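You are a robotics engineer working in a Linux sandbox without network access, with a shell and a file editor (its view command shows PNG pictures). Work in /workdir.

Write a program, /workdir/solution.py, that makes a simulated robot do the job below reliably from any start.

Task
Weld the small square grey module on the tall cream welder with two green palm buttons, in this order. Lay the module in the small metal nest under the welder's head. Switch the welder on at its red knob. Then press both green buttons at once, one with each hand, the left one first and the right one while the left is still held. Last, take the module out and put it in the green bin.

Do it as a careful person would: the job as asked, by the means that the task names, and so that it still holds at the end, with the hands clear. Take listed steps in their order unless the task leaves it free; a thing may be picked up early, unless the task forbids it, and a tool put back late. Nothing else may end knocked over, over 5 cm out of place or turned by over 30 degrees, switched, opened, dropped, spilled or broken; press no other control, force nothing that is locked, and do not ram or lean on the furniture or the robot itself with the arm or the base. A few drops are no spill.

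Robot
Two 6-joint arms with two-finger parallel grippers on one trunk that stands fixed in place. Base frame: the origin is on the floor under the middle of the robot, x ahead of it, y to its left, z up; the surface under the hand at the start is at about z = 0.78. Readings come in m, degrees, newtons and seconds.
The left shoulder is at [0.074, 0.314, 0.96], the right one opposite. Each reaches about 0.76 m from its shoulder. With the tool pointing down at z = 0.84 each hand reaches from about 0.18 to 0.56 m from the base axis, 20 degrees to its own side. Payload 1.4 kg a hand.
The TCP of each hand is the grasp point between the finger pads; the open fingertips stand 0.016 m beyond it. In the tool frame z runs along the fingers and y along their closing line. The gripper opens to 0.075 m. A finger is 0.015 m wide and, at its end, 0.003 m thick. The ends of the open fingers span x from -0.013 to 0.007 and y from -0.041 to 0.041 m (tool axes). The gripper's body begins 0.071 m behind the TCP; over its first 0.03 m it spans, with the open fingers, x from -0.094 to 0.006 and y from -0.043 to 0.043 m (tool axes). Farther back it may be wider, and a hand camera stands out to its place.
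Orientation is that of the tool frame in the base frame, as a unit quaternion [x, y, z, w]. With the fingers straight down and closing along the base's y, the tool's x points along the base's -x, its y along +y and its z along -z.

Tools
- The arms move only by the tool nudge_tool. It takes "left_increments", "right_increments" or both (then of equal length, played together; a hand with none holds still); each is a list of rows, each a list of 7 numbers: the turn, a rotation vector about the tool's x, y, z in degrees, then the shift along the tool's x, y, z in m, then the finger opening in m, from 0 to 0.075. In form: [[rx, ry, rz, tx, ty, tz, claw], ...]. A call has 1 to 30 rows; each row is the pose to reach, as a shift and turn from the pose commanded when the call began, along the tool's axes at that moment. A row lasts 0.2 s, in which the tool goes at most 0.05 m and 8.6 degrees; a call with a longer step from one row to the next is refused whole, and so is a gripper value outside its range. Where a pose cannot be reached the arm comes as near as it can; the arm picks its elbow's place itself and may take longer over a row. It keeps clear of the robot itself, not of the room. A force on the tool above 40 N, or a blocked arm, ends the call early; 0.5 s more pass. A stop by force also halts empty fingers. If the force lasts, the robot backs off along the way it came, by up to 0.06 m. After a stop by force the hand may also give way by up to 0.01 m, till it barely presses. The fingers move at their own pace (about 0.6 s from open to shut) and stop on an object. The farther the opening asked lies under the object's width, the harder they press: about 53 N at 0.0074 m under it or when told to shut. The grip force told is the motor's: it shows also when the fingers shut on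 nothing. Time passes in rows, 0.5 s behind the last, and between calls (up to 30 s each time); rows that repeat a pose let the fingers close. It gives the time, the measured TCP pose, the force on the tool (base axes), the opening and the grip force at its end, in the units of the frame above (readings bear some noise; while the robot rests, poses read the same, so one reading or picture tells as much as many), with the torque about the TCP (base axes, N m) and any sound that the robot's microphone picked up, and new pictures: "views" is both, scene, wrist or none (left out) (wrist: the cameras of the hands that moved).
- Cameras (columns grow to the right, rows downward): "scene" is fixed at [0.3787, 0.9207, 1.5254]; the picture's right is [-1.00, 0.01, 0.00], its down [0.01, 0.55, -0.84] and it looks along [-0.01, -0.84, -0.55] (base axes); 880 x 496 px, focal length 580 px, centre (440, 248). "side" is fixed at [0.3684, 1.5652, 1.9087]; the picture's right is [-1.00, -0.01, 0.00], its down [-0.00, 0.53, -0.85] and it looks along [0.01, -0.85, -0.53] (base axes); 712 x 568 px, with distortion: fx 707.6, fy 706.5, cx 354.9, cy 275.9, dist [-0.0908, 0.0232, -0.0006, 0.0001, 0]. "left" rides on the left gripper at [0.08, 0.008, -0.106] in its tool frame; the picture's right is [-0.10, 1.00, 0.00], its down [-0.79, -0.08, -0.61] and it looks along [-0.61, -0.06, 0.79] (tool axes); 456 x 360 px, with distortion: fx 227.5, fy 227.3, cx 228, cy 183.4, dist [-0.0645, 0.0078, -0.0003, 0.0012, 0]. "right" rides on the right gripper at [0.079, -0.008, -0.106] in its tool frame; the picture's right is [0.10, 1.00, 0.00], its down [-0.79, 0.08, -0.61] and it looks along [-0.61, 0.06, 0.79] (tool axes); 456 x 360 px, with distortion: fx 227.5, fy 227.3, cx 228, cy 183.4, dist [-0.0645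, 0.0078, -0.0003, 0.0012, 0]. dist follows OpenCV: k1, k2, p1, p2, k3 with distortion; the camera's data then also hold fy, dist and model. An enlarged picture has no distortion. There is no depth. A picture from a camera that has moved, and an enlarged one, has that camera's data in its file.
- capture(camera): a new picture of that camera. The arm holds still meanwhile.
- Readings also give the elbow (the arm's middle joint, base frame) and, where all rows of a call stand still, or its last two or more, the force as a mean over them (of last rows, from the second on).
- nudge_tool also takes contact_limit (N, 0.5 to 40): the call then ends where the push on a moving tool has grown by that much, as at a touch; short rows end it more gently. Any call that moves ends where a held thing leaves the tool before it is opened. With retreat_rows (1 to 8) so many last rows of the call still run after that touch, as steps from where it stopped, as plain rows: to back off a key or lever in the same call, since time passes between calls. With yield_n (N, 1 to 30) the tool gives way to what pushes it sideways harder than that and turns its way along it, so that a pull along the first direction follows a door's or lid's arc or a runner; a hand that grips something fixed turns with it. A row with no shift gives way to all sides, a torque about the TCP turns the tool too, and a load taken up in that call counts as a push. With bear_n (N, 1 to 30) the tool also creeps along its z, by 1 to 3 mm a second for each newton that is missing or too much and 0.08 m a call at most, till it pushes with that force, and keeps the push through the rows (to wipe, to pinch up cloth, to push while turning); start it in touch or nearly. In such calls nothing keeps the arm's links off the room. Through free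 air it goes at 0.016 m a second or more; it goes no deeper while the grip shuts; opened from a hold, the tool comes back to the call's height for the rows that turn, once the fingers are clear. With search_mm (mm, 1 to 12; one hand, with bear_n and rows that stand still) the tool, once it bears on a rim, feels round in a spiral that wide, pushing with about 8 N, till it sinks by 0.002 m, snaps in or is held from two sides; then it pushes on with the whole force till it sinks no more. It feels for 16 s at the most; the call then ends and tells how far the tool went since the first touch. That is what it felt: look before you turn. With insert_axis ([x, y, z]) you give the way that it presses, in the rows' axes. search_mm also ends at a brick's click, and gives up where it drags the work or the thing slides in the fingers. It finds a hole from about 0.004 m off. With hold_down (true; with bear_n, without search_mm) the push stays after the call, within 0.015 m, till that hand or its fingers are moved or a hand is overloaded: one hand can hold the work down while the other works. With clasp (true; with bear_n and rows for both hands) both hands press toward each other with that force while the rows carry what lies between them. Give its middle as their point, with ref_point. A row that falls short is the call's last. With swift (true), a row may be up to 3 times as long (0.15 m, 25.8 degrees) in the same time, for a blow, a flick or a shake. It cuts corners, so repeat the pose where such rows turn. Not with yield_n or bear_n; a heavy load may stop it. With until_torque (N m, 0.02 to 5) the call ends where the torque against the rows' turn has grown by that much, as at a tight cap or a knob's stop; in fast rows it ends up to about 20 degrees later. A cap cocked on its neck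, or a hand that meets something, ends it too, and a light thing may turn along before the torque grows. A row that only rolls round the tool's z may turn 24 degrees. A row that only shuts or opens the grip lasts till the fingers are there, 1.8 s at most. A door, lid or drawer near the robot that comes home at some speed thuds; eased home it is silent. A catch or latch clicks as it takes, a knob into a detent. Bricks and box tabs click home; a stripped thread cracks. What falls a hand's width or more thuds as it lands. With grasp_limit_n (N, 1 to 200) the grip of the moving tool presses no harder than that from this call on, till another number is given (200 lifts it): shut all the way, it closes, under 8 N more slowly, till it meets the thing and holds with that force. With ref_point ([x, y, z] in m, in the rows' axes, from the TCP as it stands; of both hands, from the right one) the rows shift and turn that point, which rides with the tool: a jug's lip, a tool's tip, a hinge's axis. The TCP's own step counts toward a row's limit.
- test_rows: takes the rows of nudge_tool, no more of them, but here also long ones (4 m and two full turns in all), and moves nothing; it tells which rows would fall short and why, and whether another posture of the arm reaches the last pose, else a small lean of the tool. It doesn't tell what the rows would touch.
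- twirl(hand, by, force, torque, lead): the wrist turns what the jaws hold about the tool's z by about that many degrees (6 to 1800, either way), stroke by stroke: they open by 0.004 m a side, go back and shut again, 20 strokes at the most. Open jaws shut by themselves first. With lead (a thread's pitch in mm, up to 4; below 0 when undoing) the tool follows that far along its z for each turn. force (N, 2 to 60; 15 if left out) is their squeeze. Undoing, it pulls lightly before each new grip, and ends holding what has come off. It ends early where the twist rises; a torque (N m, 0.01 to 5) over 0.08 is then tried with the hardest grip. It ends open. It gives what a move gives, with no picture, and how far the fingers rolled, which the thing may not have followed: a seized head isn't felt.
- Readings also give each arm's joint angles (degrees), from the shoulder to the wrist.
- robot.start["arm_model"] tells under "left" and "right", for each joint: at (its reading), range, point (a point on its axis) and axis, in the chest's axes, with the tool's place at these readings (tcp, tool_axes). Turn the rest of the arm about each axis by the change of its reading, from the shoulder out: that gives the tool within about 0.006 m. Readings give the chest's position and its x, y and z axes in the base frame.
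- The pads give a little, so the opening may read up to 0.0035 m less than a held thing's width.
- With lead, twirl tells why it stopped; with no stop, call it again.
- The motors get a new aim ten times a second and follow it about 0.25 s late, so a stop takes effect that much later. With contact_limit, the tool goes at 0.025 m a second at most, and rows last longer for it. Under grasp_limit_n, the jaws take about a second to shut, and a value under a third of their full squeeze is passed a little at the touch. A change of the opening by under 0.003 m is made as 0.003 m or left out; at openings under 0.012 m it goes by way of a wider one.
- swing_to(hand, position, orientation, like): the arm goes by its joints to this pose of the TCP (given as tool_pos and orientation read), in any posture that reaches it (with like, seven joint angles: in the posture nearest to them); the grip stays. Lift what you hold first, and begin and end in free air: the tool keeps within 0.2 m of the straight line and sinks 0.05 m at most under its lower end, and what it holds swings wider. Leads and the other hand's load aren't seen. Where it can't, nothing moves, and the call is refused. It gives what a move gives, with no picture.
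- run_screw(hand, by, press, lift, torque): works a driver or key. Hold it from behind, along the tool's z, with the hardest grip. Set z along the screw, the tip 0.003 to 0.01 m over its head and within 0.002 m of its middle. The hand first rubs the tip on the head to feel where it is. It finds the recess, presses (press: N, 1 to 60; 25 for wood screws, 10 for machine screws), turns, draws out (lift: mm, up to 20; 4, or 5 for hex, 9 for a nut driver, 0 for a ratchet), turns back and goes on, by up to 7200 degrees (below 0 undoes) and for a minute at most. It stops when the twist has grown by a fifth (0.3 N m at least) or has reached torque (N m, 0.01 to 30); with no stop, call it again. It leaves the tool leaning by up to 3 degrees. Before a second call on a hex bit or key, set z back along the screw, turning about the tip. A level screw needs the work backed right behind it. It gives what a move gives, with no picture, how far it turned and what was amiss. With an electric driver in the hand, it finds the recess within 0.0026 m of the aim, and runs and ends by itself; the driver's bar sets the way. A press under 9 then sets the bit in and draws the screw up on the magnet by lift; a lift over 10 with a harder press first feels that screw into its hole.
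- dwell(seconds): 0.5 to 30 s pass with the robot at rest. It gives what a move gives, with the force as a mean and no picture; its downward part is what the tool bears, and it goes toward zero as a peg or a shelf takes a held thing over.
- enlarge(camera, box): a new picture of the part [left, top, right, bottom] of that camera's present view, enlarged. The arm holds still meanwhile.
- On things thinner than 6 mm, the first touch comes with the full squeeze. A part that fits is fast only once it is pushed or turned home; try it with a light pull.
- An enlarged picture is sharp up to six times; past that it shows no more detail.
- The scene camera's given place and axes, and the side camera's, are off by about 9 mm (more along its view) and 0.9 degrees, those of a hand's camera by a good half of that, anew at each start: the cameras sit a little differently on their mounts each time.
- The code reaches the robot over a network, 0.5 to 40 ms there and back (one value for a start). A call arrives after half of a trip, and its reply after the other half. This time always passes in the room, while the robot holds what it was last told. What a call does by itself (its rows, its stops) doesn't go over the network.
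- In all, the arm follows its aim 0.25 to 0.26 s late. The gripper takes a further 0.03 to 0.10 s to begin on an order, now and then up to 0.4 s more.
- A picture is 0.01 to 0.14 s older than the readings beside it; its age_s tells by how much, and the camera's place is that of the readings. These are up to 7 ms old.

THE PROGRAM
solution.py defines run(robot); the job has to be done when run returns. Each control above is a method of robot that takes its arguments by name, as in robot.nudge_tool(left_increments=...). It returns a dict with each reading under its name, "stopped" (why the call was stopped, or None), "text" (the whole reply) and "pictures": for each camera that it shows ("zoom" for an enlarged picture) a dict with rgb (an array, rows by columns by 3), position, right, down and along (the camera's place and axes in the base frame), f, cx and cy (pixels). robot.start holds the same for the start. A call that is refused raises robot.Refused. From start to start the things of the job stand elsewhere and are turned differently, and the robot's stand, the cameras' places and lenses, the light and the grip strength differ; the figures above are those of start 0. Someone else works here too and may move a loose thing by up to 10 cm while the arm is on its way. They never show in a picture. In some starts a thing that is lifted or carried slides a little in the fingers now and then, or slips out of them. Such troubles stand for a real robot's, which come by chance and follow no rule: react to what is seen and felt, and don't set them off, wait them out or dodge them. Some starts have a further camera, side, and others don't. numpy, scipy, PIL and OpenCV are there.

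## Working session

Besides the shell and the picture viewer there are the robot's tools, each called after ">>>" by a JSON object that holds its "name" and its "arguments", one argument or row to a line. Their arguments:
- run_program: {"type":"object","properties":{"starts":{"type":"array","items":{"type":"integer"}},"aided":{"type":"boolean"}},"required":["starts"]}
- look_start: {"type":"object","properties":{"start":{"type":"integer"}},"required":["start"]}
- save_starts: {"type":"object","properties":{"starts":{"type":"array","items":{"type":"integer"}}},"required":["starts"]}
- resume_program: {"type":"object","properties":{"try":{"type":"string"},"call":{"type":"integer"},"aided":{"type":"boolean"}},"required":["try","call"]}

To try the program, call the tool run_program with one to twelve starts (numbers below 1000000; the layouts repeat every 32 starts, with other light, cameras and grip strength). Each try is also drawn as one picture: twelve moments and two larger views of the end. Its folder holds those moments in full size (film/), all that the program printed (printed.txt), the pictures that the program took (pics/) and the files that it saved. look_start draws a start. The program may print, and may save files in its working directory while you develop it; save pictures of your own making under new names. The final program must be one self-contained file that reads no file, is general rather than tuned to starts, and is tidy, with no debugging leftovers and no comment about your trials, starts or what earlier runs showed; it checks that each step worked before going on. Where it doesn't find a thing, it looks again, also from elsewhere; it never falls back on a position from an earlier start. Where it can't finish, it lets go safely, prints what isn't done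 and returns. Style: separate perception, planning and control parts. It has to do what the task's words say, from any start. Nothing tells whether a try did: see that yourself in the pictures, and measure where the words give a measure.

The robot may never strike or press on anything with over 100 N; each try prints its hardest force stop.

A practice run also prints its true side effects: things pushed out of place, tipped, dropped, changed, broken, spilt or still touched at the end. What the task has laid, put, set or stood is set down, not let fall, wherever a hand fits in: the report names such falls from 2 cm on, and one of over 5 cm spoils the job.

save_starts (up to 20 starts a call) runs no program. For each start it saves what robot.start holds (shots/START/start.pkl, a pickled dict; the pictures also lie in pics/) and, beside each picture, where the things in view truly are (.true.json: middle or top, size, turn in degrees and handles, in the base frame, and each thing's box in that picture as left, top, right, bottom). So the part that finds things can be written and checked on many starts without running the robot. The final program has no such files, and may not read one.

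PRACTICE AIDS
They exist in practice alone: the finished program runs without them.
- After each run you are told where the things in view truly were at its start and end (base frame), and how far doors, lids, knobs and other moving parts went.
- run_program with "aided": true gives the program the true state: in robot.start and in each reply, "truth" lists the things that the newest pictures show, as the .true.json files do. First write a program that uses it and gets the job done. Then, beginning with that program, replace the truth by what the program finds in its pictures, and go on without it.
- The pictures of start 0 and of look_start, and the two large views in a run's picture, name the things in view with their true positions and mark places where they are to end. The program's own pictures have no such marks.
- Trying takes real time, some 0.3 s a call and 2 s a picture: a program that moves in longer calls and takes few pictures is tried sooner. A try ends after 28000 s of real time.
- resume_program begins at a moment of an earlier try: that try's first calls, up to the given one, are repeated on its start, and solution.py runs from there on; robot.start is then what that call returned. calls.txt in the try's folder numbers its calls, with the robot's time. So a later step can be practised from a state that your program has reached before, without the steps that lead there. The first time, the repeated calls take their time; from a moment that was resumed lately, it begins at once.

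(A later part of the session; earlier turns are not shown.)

```bash
cd /workdir && cat src/i_job.py src/f_plan.py
```

```text
# ---------------------------------------------------------------- control: handling the module

GRIP_NEWTONS = 45.0
MOST_TRANSFERS = 10
NEST_AIM, NEST_PLAY = 0.0035, 0.007


def tie_to_welder(scene, hand):
    if not register(scene, hand, hand.look(apply(scene.welder, box((-0.07, 0.04), (-0.135, 0.135), (-0.01, 0.12))))):
        raise Trouble(f"the {hand.side} hand's camera didn't make out the welder")


def take(scene, transfer):
    """Grip the module and lift it."""
    hand = transfer.hand
    make_room(scene, hand)
    go(scene, hand, scene.approach(transfer.source, transfer.grip)[0])
    if scene.on_welder(transfer.source) or transfer.grip is NEST_GRIPS[0]:
        tie_to_welder(scene, hand)
    elif not measure_module(scene, hand):
        raise Trouble("the module isn't where it was")
    source = min(quarter_turns(scene.module), key=lambda turn: gap_between(turn, transfer.source)[1])
    if np.any(np.greater(gap_between(source, transfer.source), (0.012, 10))):
        raise Trouble("the module has been moved")
    *above, down = scene.approach(source, transfer.grip)
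    hand.reach(above)
    if hand.feel(down) > 0.006:
        raise Trouble("the fingers met something on their way down")
    hand.set_opening(0.0, grasp_limit_n=GRIP_NEWTONS)
    if not hand.holds():
        raise Trouble("the fingers didn't shut on the module")
    ahead, _, height = (inverse(source) @ hand.pose)[:3, 3]
    hand.carry(frame([ahead, 0, height], transfer.grip[:3, :3]))
    draw_back(hand, scene.approach(source, hand.grip)[:-1])


def draw_back(hand, above):
    hand.reach(above[-1:], 0.005)
    if len(above) > 1:
        hand.move(above[:1], SLOW)


def lower(hand, pose):
    """Lower the held module till it stands on something, which should be at pose; tells how far off the hand is."""
    for depth in (0.009, 0.018, 0.03, 0.045):
        short = hand.feel(shifted(pose, [0, 0, -depth]))
        if not hand.holds():
            raise Trouble("the module slipped out of the fingers")
        if short > 0.005:
            return hand.pose[:3, 3] - pose[:3, 3]
    raise Trouble("there is nothing under the module")


def set_down(scene, hand, spot, tolerance=None):
    """Stand the held module within tolerance of spot, or on whatever is there; let go and draw back."""
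    *above, down = scene.approach(spot, hand.grip)
    hand.reach(above)
    miss = lower(hand, down)
    for _ in range(3):
        if tolerance is not None and np.linalg.norm(miss[:2]) > tolerance:
            hand.relax()
            hand.reach([shifted(down, [0, 0, miss[2] + 0.008])])
            miss = lower(hand, down)
    hand.relax()
    if tolerance is not None and miss[2] > 0.015:
        raise Trouble("something is in the way under the module")
    scene.module = scene.laid(hand.pose @ inverse(hand.grip))
    hand.set_opening(RELEASE_OPENING)
    hand.carry(None)
    draw_back(hand, [shifted(pose, [*miss[:2], max(miss[2], 0)]) for pose in above])
    hand.set_opening(WIDE_OPEN)


def put(scene, hand, spot):
    """Carry the held module to spot and leave it there."""
    go(scene, hand, scene.approach(spot, hand.grip)[0])
    if scene.on_welder(spot):
        tie_to_welder(scene, hand)
    elif scene.in_bin(spot):
        found = fit_bin(hand.look(), scene.bin, (0,))
        if found is None or np.any(np.greater(gap_between(found, scene.bin), (0.02, 10))):
            scene.bin = None
            raise Trouble("the bin isn't where it was")
        before, scene.bin = scene.bin, upright([*found[:2, 3], TABLE_Z], yaw_of(found))
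        spot = scene.bin @ inverse(before) @ spot
    set_down(scene, hand, spot, 0.0025 if scene.on_welder(spot) else 0.008)


def let_go(scene, hand, spot):
    """After trouble: set the module down at spot if it is still held, and raise the open hand."""
    if hand.grip is not None and hand.holds():
        go(scene, hand, scene.approach(spot, hand.grip)[0])
        set_down(scene, hand, spot)
        return
    if hand.grip is not None:
        scene.module = scene.laid(hand.pose @ inverse(hand.grip))
        hand.carry(None)
    hand.set_opening(WIDE_OPEN)
    hand.move([shifted(hand.pose, [0, 0, 0.016])], SLOW)


def bring(scene, spots, grips, arrived):
    """Take the module to one of spots(), in as many transfers as it needs, till arrived(tries) is seen to hold."""
    for tries in range(MOST_TRANSFERS):
        if scene.bin is None:
            search(scene)
        if arrived(tries):
            return
        transfer = plan_transfer(scene, spots(), grips)
        if transfer is None:
            raise Trouble("there is no room to take the module there")
        try:
            take(scene, transfer)
            put(scene, transfer.hand, transfer.target)
        except Trouble as trouble:
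            print(f"Trying again: {trouble}.")
            let_go(scene, transfer.hand, transfer.source)
        inspect_module(scene, transfer.hand)
    raise Trouble("the module didn't get there")


def load_nest(scene):
    search(scene)
    inspect_module(scene, scene.hands["left" if scene.local(scene.module)[1, 3] > -0.12 else "right"])
    bring(scene, lambda: [scene.welder], NEST_GRIPS,
          lambda tries: scene.in_nest(scene.module, NEST_AIM if tries < 5 else NEST_PLAY))


def unload_nest(scene):
    bring(scene, lambda: bin_spots(scene), FREE_GRIPS, lambda tries: scene.in_bin(scene.module))


# ---------------------------------------------------------------- control: working the welder

def switch_on(scene):
    pass


def press_buttons(scene):
    pass


# ---------------------------------------------------------------- the job

STEPS = (("lay the module in the nest", load_nest), ("switch the welder on", switch_on),
         ("press both green buttons", press_buttons), ("put the module in the green bin", unload_nest))


def run(robot):
    hands = {side: Hand(robot, side) for side in ("left", "right")}
    steps, scene = list(STEPS), None
    try:
        scene = find_welder(robot, hands)
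        while steps:
            steps[0][1](scene)
            print(f"Done: {steps.pop(0)[0]}.")
    except (Trouble, robot.Refused) as trouble:
        print(f"Stopped: {trouble}. Not done: {'; '.join(name for name, _ in steps)}.")
    if scene is not None:
        rest(scene, hands.values())


# ---------------------------------------------------------------- planning: room, routes and grips

ARM_RADIUS = 0.05
AMPLE_ROOM, LEAST_ROOM = 0.02, 0.003
AMPLE_SLACK = np.radians(12)
RELEASE_OPENING = 0.064
TIP_GAP = 0.005
NEST_TILTS, NEST_SETBACK = (66.5,), 0.016
FREE_TILTS = (25.0, 31.0, 36.0, 40.0, 44.0, 49.0, 52.0)
STAGE_X = -0.133
REGRASP_COST = 0.3
KNOB_OPENING, KNOB_EXTRA = 0.04, 4.0
BUTTON_HOVER = 0.03


def skin(solids, spacing=0.01):
    """Points that cover the surfaces of convex solids."""
    points = []
    for corners in solids:
        for triangle in corners[ConvexHull(corners).simplices]:
            count = int(np.ptp(triangle, axis=0).max() / (0.6 * spacing)) + 1
            mixes = [(a, b, count - a - b) for a in range(count + 1) for b in range(count + 1 - a)]
            points.append(np.array(mixes) @ triangle / count)
    points = np.vstack(points)
    return np.vstack([*solids, points[np.unique(np.rint(points / spacing), axis=0, return_index=True)[1]]])


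@functools.cache
def hand_skin(width):
    return skin([*gripper_solids(width), *camera_solids()])


def box_distance(points, pose, boxes, resting):
    """How far points are from boxes at pose. Resting points may come down onto a box as near as they like."""
    local = apply(inverse(pose), points).astype(np.float32)
    nearest = np.full(points.shape[:-1], np.inf, np.float32)
    for low, high in np.sort(np.float32(boxes), axis=2).transpose(0, 2, 1):
        gaps = np.maximum(np.maximum(low - local, local - high), 0)
        squares = np.einsum("...i,...i->...", gaps, gaps)
        nearest = np.minimum(nearest, np.where(resting & (local[..., 2] > high[2] - 0.001), np.inf, squares))
    return np.sqrt(nearest)


class Scene:
    """What is known about the workplace."""

    def __init__(self, hands, welder):
        self.hands, self.welder = hands, welder
        self.module = self.bin = self.edge = None
        self.knob = 0.0
        self.clutter = np.zeros(grid(*TABLE_PATCH, 0, CELL).shape[:2], bool)

    def local(self, pose):
        return inverse(self.welder) @ pose

    def note_table(self, edge, seen, odd):
        if self.edge is None:
            self.edge = edge
        behind = grid(*TABLE_PATCH, 0, CELL)[..., 0] > self.table_box()[0][0] + 0.02
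        self.clutter = np.where(seen, odd, self.clutter) & behind

    def table_box(self):
        front = TABLE_PATCH[0][0] if self.edge is None else self.edge
        return (front, 1.0), (-2.0, 2.0), (-0.2, -NEST_HEIGHT)

    def clutter_distance(self, points):
        """Clutter is only judged by colour, so it is shunned but never rules a move out."""
        local = apply(inverse(self.welder), points)
        cells = (local[..., :2] - [TABLE_PATCH[0][0], TABLE_PATCH[1][0]]) / CELL
        flat = cv2.distanceTransform((~self.clutter).astype(np.uint8), cv2.DIST_L2, 3) * CELL
        beside = map_coordinates(flat, np.moveaxis(cells, -1, 0), order=0, mode="nearest")
        return np.maximum(np.hypot(beside, np.maximum(local[..., 2] + NEST_HEIGHT - CLUTTER_TOP, 0)), LEAST_ROOM)

    def room(self, hand, poses, width, grip=None, working=False):
        """For each pose of a hand its distance from all else, and the slack of its joints.

        grip is that of a carried module. A working hand may have its fingertips at a surface or round the module.
        """
        poses = np.asarray(poses)
        slack, balls = hand.arm.posture([hand.calibration.read(pose) for pose in poses])
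        distance, reached = np.zeros(len(poses)), slack > -1
        shape = hand_skin(round(width, 3))
        if grip is not None:
            shape = np.vstack([shape, apply(inverse(grip), skin([module_solid()]))])
        points = np.concatenate([shape @ poses[:, :3, :3].transpose(0, 2, 1) + poses[:, None, :3, 3], balls], 1)[reached]
        resting = np.r_[shape[:, 2] > -0.025, np.zeros(balls.shape[1], bool)] & working
        radii = np.r_[np.zeros(len(shape)), np.full(balls.shape[1], ARM_RADIUS)]
        things = [(self.welder, [*welder_boxes(), self.table_box()]), (self.bin, bin_boxes())]
        things += [(other.pose, HAND_BOXES) for other in self.hands.values() if other is not hand and not working]
        if not working and grip is None:
            things.append((self.module, [((-MODULE_HALF, MODULE_HALF),) * 2 + ((0, MODULE_TOP),)]))
        gaps = [box_distance(points, pose, boxes, resting) for pose, boxes in things if pose is not None]
        distance[reached] = (np.minimum(np.min(gaps, axis=0), self.clutter_distance(points)) - radii).min(axis=1)
        return distance, slack

    def cost(self, hand, ways, width, grip=None, working=True):
        """Rates ways, each a few poses that a hand passes: 0 with room and reach to spare, inf if impossible."""
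        distance, slack = (values.reshape(len(ways), -1).min(axis=1)
                           for values in self.room(hand, np.concatenate(ways), width, grip, working))
        cost = 4 * np.maximum(1 - distance / AMPLE_ROOM, 0) ** 2 + np.maximum(1 - slack / AMPLE_SLACK, 0) ** 2
        return np.where((distance >= LEAST_ROOM) & (slack >= 0), cost, np.inf)

    def route(self, hand, goal):
        """Corners of a free way to goal, as low and as direct as there is room for."""
        ends = [self.local(hand.pose), self.local(goal)]
        width = hand.opening if hand.grip is None else 2 * MODULE_HALF
        enough = min(AMPLE_ROOM, *self.room(hand, [hand.pose, goal], width, hand.grip)[0]) - 0.002
        fronts = (np.inf, STAGE_X - 0.01) if hand.grip is not None else (np.inf, -0.16, -0.26)
        routes = [[goal]]
        for rise, front in itertools.product((0, 0.02, 0.05, 0.09, 0.15), fronts):
            height = max(end[2, 3] for end in ends) + rise
            over = [frame([min(end[0, 3], front), end[1, 3], height], end[:3, :3]) for end in ends]
            routes.append([self.welder @ over[0], self.welder @ over[1], goal])
        best = (0.0, None)
        for corners in routes:
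            distance, slack = self.room(hand, in_steps([hand.pose, *corners], 0.015, 6.0), width, hand.grip)
            if slack.min() > -1 and distance.min() >= enough:
                return corners
            if slack.min() > -1 and distance.min() > best[0]:
                best = (distance.min(), corners)
        return best[1]

    def heading(self, hand, place):
        """The yaw in which a hand's arm points at a place."""
        way = place - hand.arm.points[0]
        return np.degrees(np.arctan2(way[1], way[0]))

    def solids(self):
        """The welder and the bin as convex solids in the base frame."""
        things = [(self.welder, welder_boxes()), (self.bin, bin_boxes())]
        return [apply(pose, box(*sides)) for pose, boxes in things if pose is not None for sides in boxes]

    def viewpoints(self, hand, place, distance):
        """Different poses from which a hand's camera has a place in the clear ahead of the fingertips, best first."""
        yaw = 0.5 * self.heading(hand, place)
        choices = list(itertools.product((1.0, 1.4, 2.0), (5, 18, 30, 42), (0, -20, 20, -40, 40)))
        poses = [tool_frame(place, yaw + turn, tilt) @ frame((0, 0, -distance * far)) for far, tilt, turn in choices]
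        costs = np.abs(np.subtract(choices, (1, 28, 0))) @ [0.6, 0.01, 0.005]
        costs += self.cost(hand, [[pose] for pose in poses], hand.opening, working=False)
        marks = place + box((-MODULE_HALF, 0, MODULE_HALF), (-MODULE_HALF, MODULE_HALF), (0.005, MODULE_TOP))
        planes = [planes_of(solid) for solid in self.solids()]
        costs += [3 * hidden_by((pose @ hand.mount)[:3, 3], marks, planes).mean() for pose in poses]
        chosen = []
        for index in np.argsort(costs):
            if np.isfinite(costs[index]) and all(gap_between(poses[index], other)[0] > 0.07 for other in chosen):
                chosen.append(poses[index])
        return chosen

    def approach(self, spot, grip):
        """The poses by which a hand comes down to the module at spot, the last one being the grip."""
        pose = spot @ grip
        if self.on_welder(spot):
            lifted = shifted(pose, [0, 0, 0.016])
            return [shifted(lifted, -0.085 * spot[:3, 0]), lifted, pose]
        height = BIN_TOP + 0.018 if self.in_bin(spot) else 0.036
        return [shifted(pose, [0, 0, height * part]) for part in (1, 0)]

    def laid(self, pose):
        """The module's pose if it lies flat on whatever is under this pose."""
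        x, y = self.local(pose)[:2, 3]
        tops = [zs[1] for xs, ys, zs in (BASE_BOX, NEST_BOX) if xs[0] < x < xs[1] and ys[0] < y < ys[1]]
        flat = upright(apply(self.welder, [x, y, max(tops, default=-NEST_HEIGHT)]), yaw_of(pose))
        return shifted(flat, [0, 0, BIN_FLOOR_Z * self.in_bin(flat)])

    def on_welder(self, spot):
        return self.local(spot)[2, 3] + NEST_HEIGHT > BASE_HEIGHT / 2

    def in_bin(self, spot):
        if self.bin is None:
            return False
        inside = (inverse(self.bin) @ spot)[:3, 3]
        return bool(np.all(np.abs(inside[:2]) < BIN_FLOOR) and inside[2] < BIN_TOP / 2)

    def in_nest(self, spot, tolerance):
        local = self.local(spot)
        return bool(np.all(np.abs(local[:3, 3]) < (tolerance, tolerance, 0.01)) and abs(wrap(yaw_of(local), 90)) < 6)


def grip_at(tilt, setback=None):
    """The tool's pose in the module's frame, with the fingertips just clear of what the module lies on."""
    lean = np.radians(tilt)
    setback = 0.008 * np.sin(lean) if setback is None else setback
    return tool_frame([-setback, 0, 0.016 * np.cos(lean) + 0.006 * np.sin(lean) + TIP_GAP], 0, tilt)


NEST_GRIPS = [grip_at(tilt, NEST_SETBACK) for tilt in NEST_TILTS]
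FREE_GRIPS = [grip_at(tilt) for tilt in FREE_TILTS]


def quarter_turns(spot):
    """The module's frame as seen from each side that faces the robot more or less."""
    turns = [spot @ upright((0, 0, 0), 90 * quarter) for quarter in range(4)]
    return [turn for turn in turns if abs(yaw_of(turn)) < 80]


def bin_spots(scene):
    """Places for the module on the bin's floor."""
    places = itertools.product(np.arange(-0.045, 0.046, 0.009), (0, -0.012, 0.012, -0.024, 0.024), (BIN_FLOOR_Z,))
    yaws = wrap(yaw_of(scene.bin) + np.arange(0, 180, 15), 180)
    return [upright(apply(scene.bin, place), yaw) for place in places for yaw in yaws if abs(yaw) < 50]


def stage_spots(scene):
    """Places on the table in front of the welder where the module can be set down to change grip or hand."""
    return [scene.welder @ upright((STAGE_X, y, -NEST_HEIGHT), yaw)
            for y in np.arange(-0.24, 0.25, 0.04) for yaw in (0, -15, 15)]


@dataclass
class Transfer:
    """One pick and place of the module; source and target are its frames as the hand sees them."""
    hand: object
    grip: np.ndarray
    source: np.ndarray
    target: np.ndarray
    cost: float


def taking_costs(scene, hand, grip, spots):
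    return scene.cost(hand, [scene.approach(spot, grip) for spot in spots], WIDE_OPEN)


def putting_costs(scene, hand, grip, spots):
    return scene.cost(hand, [scene.approach(spot, grip) for spot in spots], RELEASE_OPENING, grip)


def carrying_costs(spot, others):
    return np.array([REGRASP_COST + 2 * gap_between(spot, other)[0] for other in others])


def best_transfer(scene, hand, grip, targets, costs):
    """The cheapest transfer with this hand and grip, given what it costs to end at each of the targets."""
    sources = quarter_turns(scene.module)
    taking = taking_costs(scene, hand, grip, sources)
    costs = costs + carrying_costs(scene.module, targets) + tilt_cost(grip)
    return Transfer(hand, grip, sources[np.argmin(taking)], targets[np.argmin(costs)], taking.min() + costs.min())


def tilt_cost(grip):
    """Upright grips are preferred: they see the module better and keep the camera off the table."""
    return 0.7 * (1 + grip[2, 2])


def plan_transfer(scene, targets, grips):
    """The next transfer that takes the module to one of the targets, straight or by way of the table."""
    stages, transfers = stage_spots(scene), []
    onward = np.full(len(stages), np.inf)
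    for hand, grip in itertools.product(scene.hands.values(), grips):
        putting = putting_costs(scene, hand, grip, targets)
        if np.isfinite(putting.min()):
            transfers.append(best_transfer(scene, hand, grip, targets, putting))
            rest = 1.5 * carrying_costs(targets[np.argmin(putting)], stages) + putting.min() + tilt_cost(grip)
            onward = np.minimum(onward, taking_costs(scene, hand, grip, stages) + rest)
    for hand, grip in itertools.product(scene.hands.values(), NEST_GRIPS if scene.on_welder(scene.module) else FREE_GRIPS):
        transfers.append(best_transfer(scene, hand, grip, stages, putting_costs(scene, hand, grip, stages) + onward))
    best = min(transfers, key=lambda transfer: transfer.cost)
    return best if np.isfinite(best.cost) else None


def plan_turn(scene, hand):
    """The poses for turning the knob (in front of it, on it, turned, clear of it), and their cost."""
    start, end = (scene.welder @ tool_frame(KNOB, 0, 90, roll) for roll in (scene.knob, KNOB_ON + KNOB_EXTRA))
    poses = [start @ frame((0, 0, -0.06)), start, end, end @ frame((0, 0, -0.06))]
    slack = scene.room(hand, poses, KNOB_OPENING)[1].min()
    return poses, -slack if slack >= 0 else np.inf


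def plan_press(scene, hand):
    """The pose in which a hand's shut fingertips touch the top of its button, or None."""
    top = apply(scene.welder, BUTTONS[hand.side])
    choices = list(itertools.product(range(20, 81, 6), (0, -12, 12, -24, 24)))
    poses = [tool_frame(top, scene.heading(hand, top) + turn, tilt) @ frame(-FINGERTIP) for tilt, turn in choices]
    costs = scene.cost(hand, [[shifted(pose, [0, 0, BUTTON_HOVER]), pose] for pose in poses], 0.0)
    costs += np.abs(choices) @ [0.006, 0.002]
    return poses[np.argmin(costs)] if np.isfinite(costs.min()) else None
```

```bash
cd /workdir && cat e3.py debug.py build.sh lg.sh; cat src/a_geom.py src/b_model.py
```

```text
def pic(robot,name,cams):
    for c in cams: cv2.imwrite(f'{name}_{c}.png',robot.capture(camera=c)['pictures'][c]['rgb'][::(1 if c=='scene' else -1),::(1 if c=='scene' else -1),::-1])
def st(): return {k[18:]:round(v['now'],4) for k,v in DBG.truth.items() if k.startswith('ultra') and 'now' in v}
def switch_on(scene):
    hand=scene.hands['left']; robot=hand.robot
    (before,on,turned,clear),cost=plan_turn(scene,hand)
    make_room(scene,hand); go(scene,hand,before); hand.set_opening(KNOB_OPENING)
    print(register(scene,hand,hand.look(apply(scene.welder,KNOB+box((0,0.025),(-.04,.04),(-.04,.09))))))
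    hand.reach([on@frame((0,0,-0.025))]); pic(robot,'k0',['left'])
    hand.feel(on); hand.set_opening(0.0,grasp_limit_n=45); pic(robot,'k1',['left'])
    a0=hand.aim; hand.play([a0@frame(rotation=rot([0,0,np.radians(a)])) for a in np.r_[np.linspace(4,94,20),94]])
    pic(robot,'k2',['left']); _log(untwist(inverse(on)@hand.pose)*_U,hand.force,hand.width,st())
    hand.set_opening(KNOB_OPENING); hand.move([clear],SLOW); pic(robot,'k3',['left'])
    hand.move([before]); pic(robot,'k4',['left','scene']); scene.knob=90.
    register(scene,hand,hand.look(apply(scene.welder,KNOB+box((0,0.025),(-.04,.04),(-.04,.09))))); _log(st())
    rest(scene,[hand])
def press_buttons(scene):
    P={}
    for hand in scene.hands.values():
        P[hand]=plan_press(scene,hand); robot=hand.robot
        go(scene,hand,shifted(P[hand],[0,0,BUTTON_HOVER])@frame((0,0,-0.03)))
        print(register(scene,hand,hand.look(apply(scene.welder,BUTTONS[hand.side]+box((-.03,.03),(-.03,.03),(-.02,.0))))))
        hand.set_opening(0.0,grasp_limit_n=20); hand.reach([shifted(P[hand],[0,0,0.012])])
    for hand in scene.hands.values():
        axis=(hand.read[:3,:3].T@[0,0,-1.]).tolist()
        r=robot.nudge_tool(**{hand.side+'_increments':hand.rows([hand.aim]*12)},bear_n=10,insert_axis=axis,hold_down=True); hand.note(r)
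        _log(r['text']); pic(robot,'b_'+hand.side,[hand.side,'scene']); _log((hand.pose[:3,3]-P[hand][:3,3])*1e3,hand.force,st())
    for k in range(6):
        r=robot.dwell(seconds=0.5); pic(robot,f'c{k}',['scene']); _log(st(), r['text'][:200] if k==0 else '')
    for hand in scene.hands.values():
        hand.note(r); hand.aim=hand.read
        hand.move([shifted(P[hand],[0,0,BUTTON_HOVER])],SLOW); pic(robot,f'd',['scene']); _log(st())
STEPS=(('load',load_nest),('knob',switch_on),('buttons',press_buttons),('unload',unload_nest))
MOST_TRANSFERS=5


# ======== development only
import os, sys, time, pickle
np.set_printoptions(precision=1, suppress=True, linewidth=200)
class DBG: n=0; truth={}; scene=None; t=0.0; calls=0; save=True; fits=[]
_U=np.array([1e3,1e3,1e3,57.3,57.3,57.3])
def _log(*a): 
    with open('log.txt','a') as f: print(f'[{DBG.calls:3d} {DBG.t:5.0f}]',*a,file=f)
def _draw(parts,sight,pose,name):
    ims=[]
    for v in sight.views:
        im=v.rgb[...,::-1].copy(); s=560/im.shape[1] if im.shape[1]/im.shape[0]>560/440 else 440/im.shape[0]
        im=cv2.resize(im,None,fx=s,fy=s,interpolation=cv2.INTER_CUBIC)
        o=outline_of(parts,v,sight.in_camera(pose),sight.blockers)
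        for p in v.project(apply(sight.in_camera(pose),o.points)):
            cv2.circle(im,tuple(int(q) for q in np.round(((p+0.5)*s-0.5)*16)),14,(255,0,255),-1,cv2.LINE_AA,4)
        im=im[::-1,::-1]; ims.append(np.pad(im,((0,441-im.shape[0]),(0,0),(0,0))))
    cv2.imwrite(f'f{DBG.n:03d}_{name}.jpg',np.hstack(ims)); DBG.n+=1
def _keep(name,parts,sight,guess,extra):
    DBG.fits.append(dict(n=DBG.n,name=name,views=[{**v.__dict__,'_maps':{}} for v in sight.views],camera=sight.camera.copy(),blockers=sight.blockers,guess=guess,truth=dict(DBG.truth),
        scene=None if DBG.scene is None else {k:getattr(DBG.scene,k) for k in ('welder','bin','module','edge','knob')},**extra))
_fit_near=fit_near
def fit_near(parts,sight,guess,sigmas,pivot=np.eye(4),search=0.0):
    fit=_fit_near(parts,sight,guess,sigmas,pivot,search); who=sys._getframe(1).f_code.co_name
    if who not in ('<listcomp>','fit_lying'):
        _log(f'f{DBG.n} {who} sup {fit.support:.2f} n {fit.count}',untwist(inverse(guess)@fit.pose)*_U)
        _keep(who,parts,sight,guess,dict(sigmas=sigmas,pivot=pivot,search=search,fit=fit.pose)); _draw(parts,sight,fit.pose,who)
    return fit
_fit_lying=fit_lying
def fit_lying(parts,sight,guesses,*a,**k):
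    fit=_fit_lying(parts,sight,guesses,*a,**k); who=sys._getframe(1).f_code.co_name
    name={'fit_module':'switch module','fit_bin':'parts bin'}.get(who); L=DBG.scene.local(fit.pose); txt=''
    if name in DBG.truth:
        T=DBG.truth[name]; N=np.array(DBG.nest); tr=np.r_[T['centre'][:2],T['foot_top_z'][0]]-N
        txt=f"err {(L[:3,3]-tr)*1e3} {wrap(yaw_of(L)-T['yaw'],90):.1f} true {tr*1e3} {wrap(T['yaw'],90):.1f} tilt {T['tilt']}"
    _log(f'f{DBG.n} {who} sup {fit.support:.2f} n {fit.count} at {L[:3,3]*1e3} {wrap(yaw_of(L),90):.1f} tilt {np.degrees(np.arccos(min(1,L[2,2]))):.1f}',txt)
    _keep(who,parts,sight,guesses[0],dict(fit=fit.pose)); _draw(parts,sight,fit.pose,who)
    return fit
_si=Scene.__init__
def _init(self,*a): _si(self,*a); DBG.scene=self
Scene.__init__=_init
_pt=plan_transfer
def plan_transfer(scene,*a):
    t=_pt(scene,*a)
    if t is not None:
        L=scene.local(t.target); _log(f'PLAN {t.hand.side} tilt {np.degrees(np.arccos(-t.grip[2,2])):.0f} yaw {yaw_of(t.source):.0f} -> {L[:3,3]*1e3} {yaw_of(L):.0f} cost {t.cost:.1f} edge {scene.edge}',
          'room',1e3*scene.room(t.hand,scene.approach(t.source,t.grip),.075,None,True)[0].min().round(4),1e3*scene.room(t.hand,scene.approach(t.target,t.grip),RELEASE_OPENING,t.grip,True)[0].min().round(4))
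    cv2.imwrite(f'clutter{DBG.n:03d}.png',255*scene.clutter[::-1,::-1].astype(np.uint8))
    return t
_feel=Hand.feel
def _f(self,pose,*a,**k):
    r=_feel(self,pose,*a,**k); _log('feel',self.side,f'short {r*1e3:.1f}','miss',(self.pose[:3,3]-pose[:3,3])*1e3,'rot',untwist(inverse(pose)@self.pose)[3:]*57.3,'F',self.force,_where(self)); return r
def _where(h):
    if not DBG.truth: return ''
    h.robot.capture(camera=h.side); T=DBG.truth['switch module']
    return f"TRUE {(np.r_[T['centre'][:2],T['foot_top_z'][0]]-DBG.nest)*1e3} yaw {wrap(T['yaw'],90):.0f} tilt {T['tilt']}"
Hand.feel=_f
_so=Hand.set_opening
def _s(self,o,**k):
    r=_so(self,o,**k); _log('opening',self.side,o,'->',self.width); return r
Hand.set_opening=_s
class _Robot:
    def __init__(s,r): s._r=r; s._note(r.start)
    def _note(s,rep):
        DBG.t=rep.get('t',DBG.t); T=rep.get('truth')
        if T:
            DBG.truth.update({t['name']:t for t in T} if isinstance(T,list) else T)
            if 'ultrasonic welder nest' in DBG.truth: DBG.nest=DBG.truth['ultrasonic welder nest']['top']
    def __getattr__(s,k):
        a=getattr(s._r,k)
        if k in('Refused','start'): return a
        def call(**kw):
            rep=a(**kw); DBG.calls+=1; s._note(rep)
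            if rep.get('stopped'): _log('STOPPED',rep['stopped'])
            for line in rep.get('text','').split('\n'):
                if any(w in line.lower() for w in('sound','heard','click','thud','reach','short')): _log('TEXT',line[:300])
            return rep
        return call
_run=run
_print=print
def print(*a,**k):
    if 'file' not in k: _log('PRINT',*a)
    _print(*a,**k)
def run(robot):
    try: _run(_Robot(robot))
    finally:
        pickle.dump(DBG.moves,open('moves.pkl','wb'))
        if DBG.save: pickle.dump(DBG.fits,open('fits.pkl','wb'))
        _log('END cpu',time.process_time())
_move=Hand.move
DBG.moves=[]
def _p(self,corners,*a,**k):
    r0=self.read; _move(self,corners,*a,**k); miss=(self.pose[:3,3]-corners[-1][:3,3])*1e3
    who=sys._getframe(1).f_code.co_name; who+='<'+sys._getframe(2).f_code.co_name
    DBG.moves.append(dict(who=who,miss=miss,rot=gap_between(self.pose,corners[-1])[1],held=self.grip is not None))
    if VERBOSE: _log('  ',who,self.side,'read+',(self.read[:3,3]-r0[:3,3])*1e3,'miss',miss)
Hand.move=_p
VERBOSE=True
#!/bin/sh
cd /workdir; if [ "$1" = final ]; then cat src/*.py > solution.py; else cat src/*.py debug.py $1 > solution.py; fi; python3 -m py_compile solution.py
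#!/bin/sh
# lg.sh run [pattern]
grep -hE "${2:-.}" /workdir/runs/$1*/log.txt | sed 's/  */ /g; s/\[ /[/g; s/the force on the tool changed.*//' | cut -c1-${3:-200}
import functools
import itertools
from dataclasses import dataclass

import cv2
import numpy as np
from scipy.ndimage import map_coordinates, maximum_filter
from scipy.spatial import ConvexHull
from scipy.spatial.transform import Rotation


# ---------------------------------------------------------------- geometry

def rot(vector):
    """Rotation matrix of a rotation vector in radians."""
    return cv2.Rodrigues(np.asarray(vector, float))[0]


def rotvec(matrix):
    return Rotation.from_matrix(matrix).as_rotvec()


def frame(position=(0, 0, 0), rotation=np.eye(3)):
    pose = np.eye(4)
    pose[:3, :3], pose[:3, 3] = rotation, position
    return pose


def upright(position, yaw):
    """A frame with z up, turned by yaw degrees."""
    return frame(position, rot([0, 0, np.radians(yaw)]))


def tool_frame(position, yaw, tilt, roll=0.0):
    """A tool pose whose fingers lean by tilt degrees from straight down towards the heading yaw."""
    return frame(position, Rotation.from_euler("ZYZ", [yaw, 180 - tilt, roll], degrees=True).as_matrix())


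def twist(six):
    """The pose made of a shift and a rotation vector."""
    return frame(six[:3], rot(six[3:]))


def untwist(pose):
    return np.r_[pose[:3, 3], rotvec(pose[:3, :3])]


def inverse(pose):
    return frame(-pose[:3, :3].T @ pose[:3, 3], pose[:3, :3].T)


def apply(pose, points):
    return np.asarray(points) @ pose[:3, :3].T + pose[:3, 3]


def shifted(pose, shift):
    return frame(pose[:3, 3] + shift, pose[:3, :3])


def gap_between(first, second):
    """How far apart two poses are: (metres, degrees)."""
    step = untwist(inverse(first) @ second)
    return np.linalg.norm(step[:3]), np.degrees(np.linalg.norm(step[3:]))


def in_steps(corners, metres, degrees):
    """The poses after the first on straight lines through corners, at most so far apart."""
    poses = []
    for first, second in zip(corners, corners[1:]):
        count = max(1, int(np.ceil(max(np.divide(gap_between(first, second), (metres, degrees))))))
        step = untwist(inverse(first) @ second)
        poses += [first @ twist(step * (k + 1) / count) for k in range(count)]
    return poses


def yaw_of(pose):
    return np.degrees(np.arctan2(pose[1, 0], pose[0, 0]))


def wrap(angle, period=360.0):
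    return (angle + period / 2) % period - period / 2


def box(xs, ys, zs):
    return np.array(list(itertools.product(xs, ys, zs)), float)


def lathe(centre, profile, axis=2, sides=24):
    """Corners of a solid of revolution; profile lists (radius, height along the axis)."""
    angle = np.arange(sides) * 2 * np.pi / sides
    rings = [np.c_[r * np.cos(angle), r * np.sin(angle), np.full(sides, h)] for r, h in profile]
    return np.roll(np.vstack(rings), axis - 2, axis=1) + centre


def slab(half_x, half_y, radius, zs):
    """Corners of a box with rounded upright edges."""
    angle = np.radians([0, 30, 60, 90])
    arc = np.c_[half_x - radius + radius * np.cos(angle), half_y - radius + radius * np.sin(angle)]
    return np.array([[sx * x, sy * y, z] for sx in (1, -1) for sy in (1, -1) for x, y in arc for z in zs])


def planes_of(corners):
    return np.unique(ConvexHull(corners).equations.round(9), axis=0)


# ---------------------------------------------------------------- shapes of the things and of the hand
# The welder's frame has its origin in the middle of the nest's top, with x away from the robot.
# The module's and the bin's frames lie in the middle of their bottoms.

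TABLE_Z = 0.78
NEST_HEIGHT = 0.045
BASE_HEIGHT = 0.03
BASE_BOX = ((-0.083, 0.168), (-0.145, 0.145), (-NEST_HEIGHT, BASE_HEIGHT - NEST_HEIGHT))
NEST_BOX = ((-0.041, 0.041), (-0.041, 0.041), (BASE_HEIGHT - NEST_HEIGHT, 0))
BUTTONS = {"left": np.array([-0.05, 0.115, 0.009]), "right": np.array([-0.05, -0.115, 0.009])}
KNOB = np.array([-0.066, 0.0, 0.245])
KNOB_ON = 90.0
MODULE_HALF, MODULE_TOP = 0.026, 0.0185
BIN_HALF, BIN_MOUTH, BIN_FLOOR = (0.1042, 0.078), (0.0968, 0.0731), (0.083, 0.059)
BIN_TOP, BIN_FLOOR_Z = 0.06, 0.004
CLUTTER_TOP = 0.022
WIDE_OPEN = 0.075
FINGERTIP = np.array([0.005, 0.0, 0.016])
HAND_BOXES = [((-0.13, 0.01), (-0.07, 0.07), (-0.28, 0.02)), ((0, 0.11), (-0.025, 0.025), (-0.14, -0.095))]

GREEN = (-0.5, 1.0, -0.5)
RED = (1.0, -0.6, -0.4)
DARK = (-0.3, -0.4, -0.3)
BRIGHT = (0.3, 0.4, 0.3)
GREY = (0.8, -1.0, 0.2)
DEEP_GREEN = (0.0, 0.9, -0.9)


class Part:
    """A convex piece of a thing, and how its edge shows: the colour mix that is higher inside it.

    A part with no colour only hides others. only picks the outline points to use and most limits their number;
    facing keeps the side of a level outline that is near to the camera (1) or far from it (-1).
    """

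    def __init__(self, corners, colour=None, signed=True, only=None, most=90, facing=0):
        self.corners, self.colour, self.signed = corners, colour, signed
        self.only, self.most, self.facing = only, most, facing
        solid = np.linalg.matrix_rank(corners - corners[0], tol=1e-6) == 3
        self.planes = planes_of(corners) if solid else None


def knob_parts(angle):
    turn = frame((0, 0, KNOB[2]), rot([np.radians(angle), 0, 0]))
    disc = lathe((0, 0, 0), [(0.0172, -0.0454), (0.0172, -0.0411)], axis=0)
    bar = box((KNOB[0], -0.0454), (-0.0046, 0.0046), (-0.017, 0.017))
    return [Part(apply(turn, disc), RED, only=lambda spots: np.abs(apply(inverse(turn), spots)[:, 1]) > 0.007),
            Part(apply(turn, bar), RED, only=lambda spots: spots[:, 0] < -0.055)]


def welder_parts(knob_angle=0.0):
    dome = [(0.0193, -0.0068), (0.0193, 0.0011), (0.016, 0.0052), (0.0073, 0.0088), (0.001, 0.0091)]
    wide, narrow = (-0.0412, 0.0412), (-0.0385, 0.0385)
    plate = np.vstack([box(wide, narrow, (-0.015, -0.0027)), box(narrow, wide, (-0.015, -0.0027)),
                       box(narrow, narrow, (0,))])
    return [*(Part(lathe(top * [1, 1, 0], dome, sides=16), GREEN) for top in BUTTONS.values()),
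            *(Part(box((-0.0135, 0.0197), (side * 0.0336, side * 0.0394), (0, 0.0023)), DARK) for side in (1, -1)),
            Part(box((0.0337, 0.0394), (-0.0196, 0.0196), (0, 0.0023)), DARK),
            Part(plate, BRIGHT, signed=False, most=150),
            Part(lathe((0, 0, 0), [(0.0239, 0.0742), (0.0115, 0.1026)]), BRIGHT, signed=False),
            Part(lathe((0, 0, 0), [(0.0236, 0.1119), (0.0236, 0.1274)]), DARK),
            Part(lathe((0, 0, 0), [(0.02, 0.1274), (0.02, 0.19)]), BRIGHT, signed=False,
                 only=lambda spots: np.abs(spots[:, 2] - 0.155) < 0.02),
            Part(box((-0.038, 0.165), (-0.037, 0.037), (0.185, 0.44))),
            *knob_parts(knob_angle)]


def module_parts(on_table):
    """On the green table the module's body stands out by its colour, on the welder by its shade."""
    body = slab(MODULE_HALF, MODULE_HALF, 0.0034, (0, MODULE_TOP))
    return [Part(body, GREY, most=160) if on_table else Part(body, BRIGHT, signed=False, most=160),
            Part(slab(MODULE_HALF, MODULE_HALF, 0.0034, (MODULE_TOP,)), BRIGHT, signed=on_table, most=120),
            Part(slab(0.0122, 0.0092, 0.0015, (MODULE_TOP + 0.002,)), BRIGHT)]


def bin_parts():
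    body = np.vstack([slab(0.099, 0.075, 0.012, (BIN_TOP - 0.004,)), slab(0.0863, 0.0626, 0.012, (0,))])
    return [Part(body, DEEP_GREEN, only=lambda spots: spots[:, 2] < 0.045, most=120),
            Part(slab(*BIN_HALF, 0.014, (BIN_TOP,)), BRIGHT, most=160, facing=1),
            Part(slab(*BIN_MOUTH, 0.01, (BIN_TOP,)), DARK, most=160, facing=-1)]


def finger_parts(width):
    parts = []
    for side in (1, -1):
        def finger(*rings):
            return np.array([[x, side * (width / 2 + y), z] for ring in rings for x, y, z in ring])

        tip = [(0.0057, 0, 0.016), (0.0057, 0.0028, 0.016), (-0.006, 0, 0.0153), (-0.006, 0.0028, 0.0153)]
        kink = [(0.006, 0, -0.0106), (0.006, 0.0073, -0.0106), (-0.026, 0, -0.0106), (-0.026, 0.005, -0.0106)]
        root = [(0.0055, 0.002, -0.058), (0.0055, 0.0275, -0.058), (-0.0542, 0.0034, -0.036), (-0.0542, 0.008, -0.036)]

        def clear_of_body(spots):
            outer = (np.abs(spots[:, 1]) > width / 2 + 0.008) & (spots[:, 2] > -0.05) & (spots[:, 0] > 0)
            return (spots[:, 2] < -0.012) & ((spots[:, 2] > -0.033) | outer)

        parts += [Part(finger(tip, kink), DARK, only=lambda spots: spots[:, 2] > -0.004),
                  Part(finger(kink, root), DARK, only=clear_of_body)]
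    return parts


def gripper_solids(width):
    """The fingers and the gripper's body as convex solids in the tool's frame."""
    section = ((0.006, 0.016, 0.003), (-0.007, 0.016, 0.003), (0.006, -0.062, 0.03), (-0.094, -0.06, 0.02))
    fingers = [np.array([[x, side * (width / 2 + y), z] for x, z, thick in section for y in (0, thick)])
               for side in (1, -1)]
    return [*fingers, box((-0.094, 0.008), (-0.045, 0.045), (-0.11, -0.064))]


def camera_solids():
    """The hand's camera and its stalk as convex solids in the tool's frame."""
    housing = box((-0.013, 0.013), (-0.021, 0.021), (-0.013, 0.013))
    return [box((-0.015, 0.08), (-0.012, 0.012), (-0.123, -0.108)),
            apply(frame((0.089, 0, -0.118), rot([0, -0.66, 0])), housing)]


def module_solid():
    return box((-MODULE_HALF, MODULE_HALF), (-MODULE_HALF, MODULE_HALF), (0, MODULE_TOP))


def welder_boxes():
    """The room that the welder takes up, as (xs, ys, zs)."""
    feet = [((x - 0.013, x + 0.013), (side * 0.145, side * 0.173), (-NEST_HEIGHT, 0.002 - NEST_HEIGHT))
            for x in (-0.02, 0.115) for side in (1, -1)]
    buttons = [((x - 0.018, x + 0.018), (y - 0.018, y + 0.018), (-0.015, z)) for x, y, z in BUTTONS.values()]
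    return [BASE_BOX, NEST_BOX, *feet, *buttons,
            ((0.05, 0.168), (-0.03, 0.03), (-0.015, 0.185)),
            *(((-x, x), (-y, y), (0.074, 0.185)) for x, y in ((0.0235, 0.008), (0.017, 0.017), (0.008, 0.0235))),
            ((-0.029, 0.0), (-0.006, 0.006), (0.112, 0.128)),
            ((-0.041, 0.168), (-0.04, 0.04), (0.185, 0.6)),
            ((-0.02, 0.06), (-0.06, 0.0), (0.2, 0.3)),
            ((KNOB[0], -0.041), (-0.017, 0.017), (KNOB[2] - 0.017, KNOB[2] + 0.017))]


def bin_boxes():
    """The bin's floor, and its flaring walls in three bands."""
    (long, wide), boxes = BIN_HALF, []
    for band in range(3):
        inner = BIN_FLOOR + np.subtract(BIN_MOUTH, BIN_FLOOR) * (band + 0.5) / 3
        zs = (band * BIN_TOP / 3, (band + 1) * BIN_TOP / 3)
        for side in (1, -1):
            boxes += [((side * inner[0], side * long), (-wide, wide), zs),
                      ((-long, long), (side * inner[1], side * wide), zs)]
    return [((-long, long), (-wide, wide), (0, BIN_FLOOR_Z)), *boxes]
```

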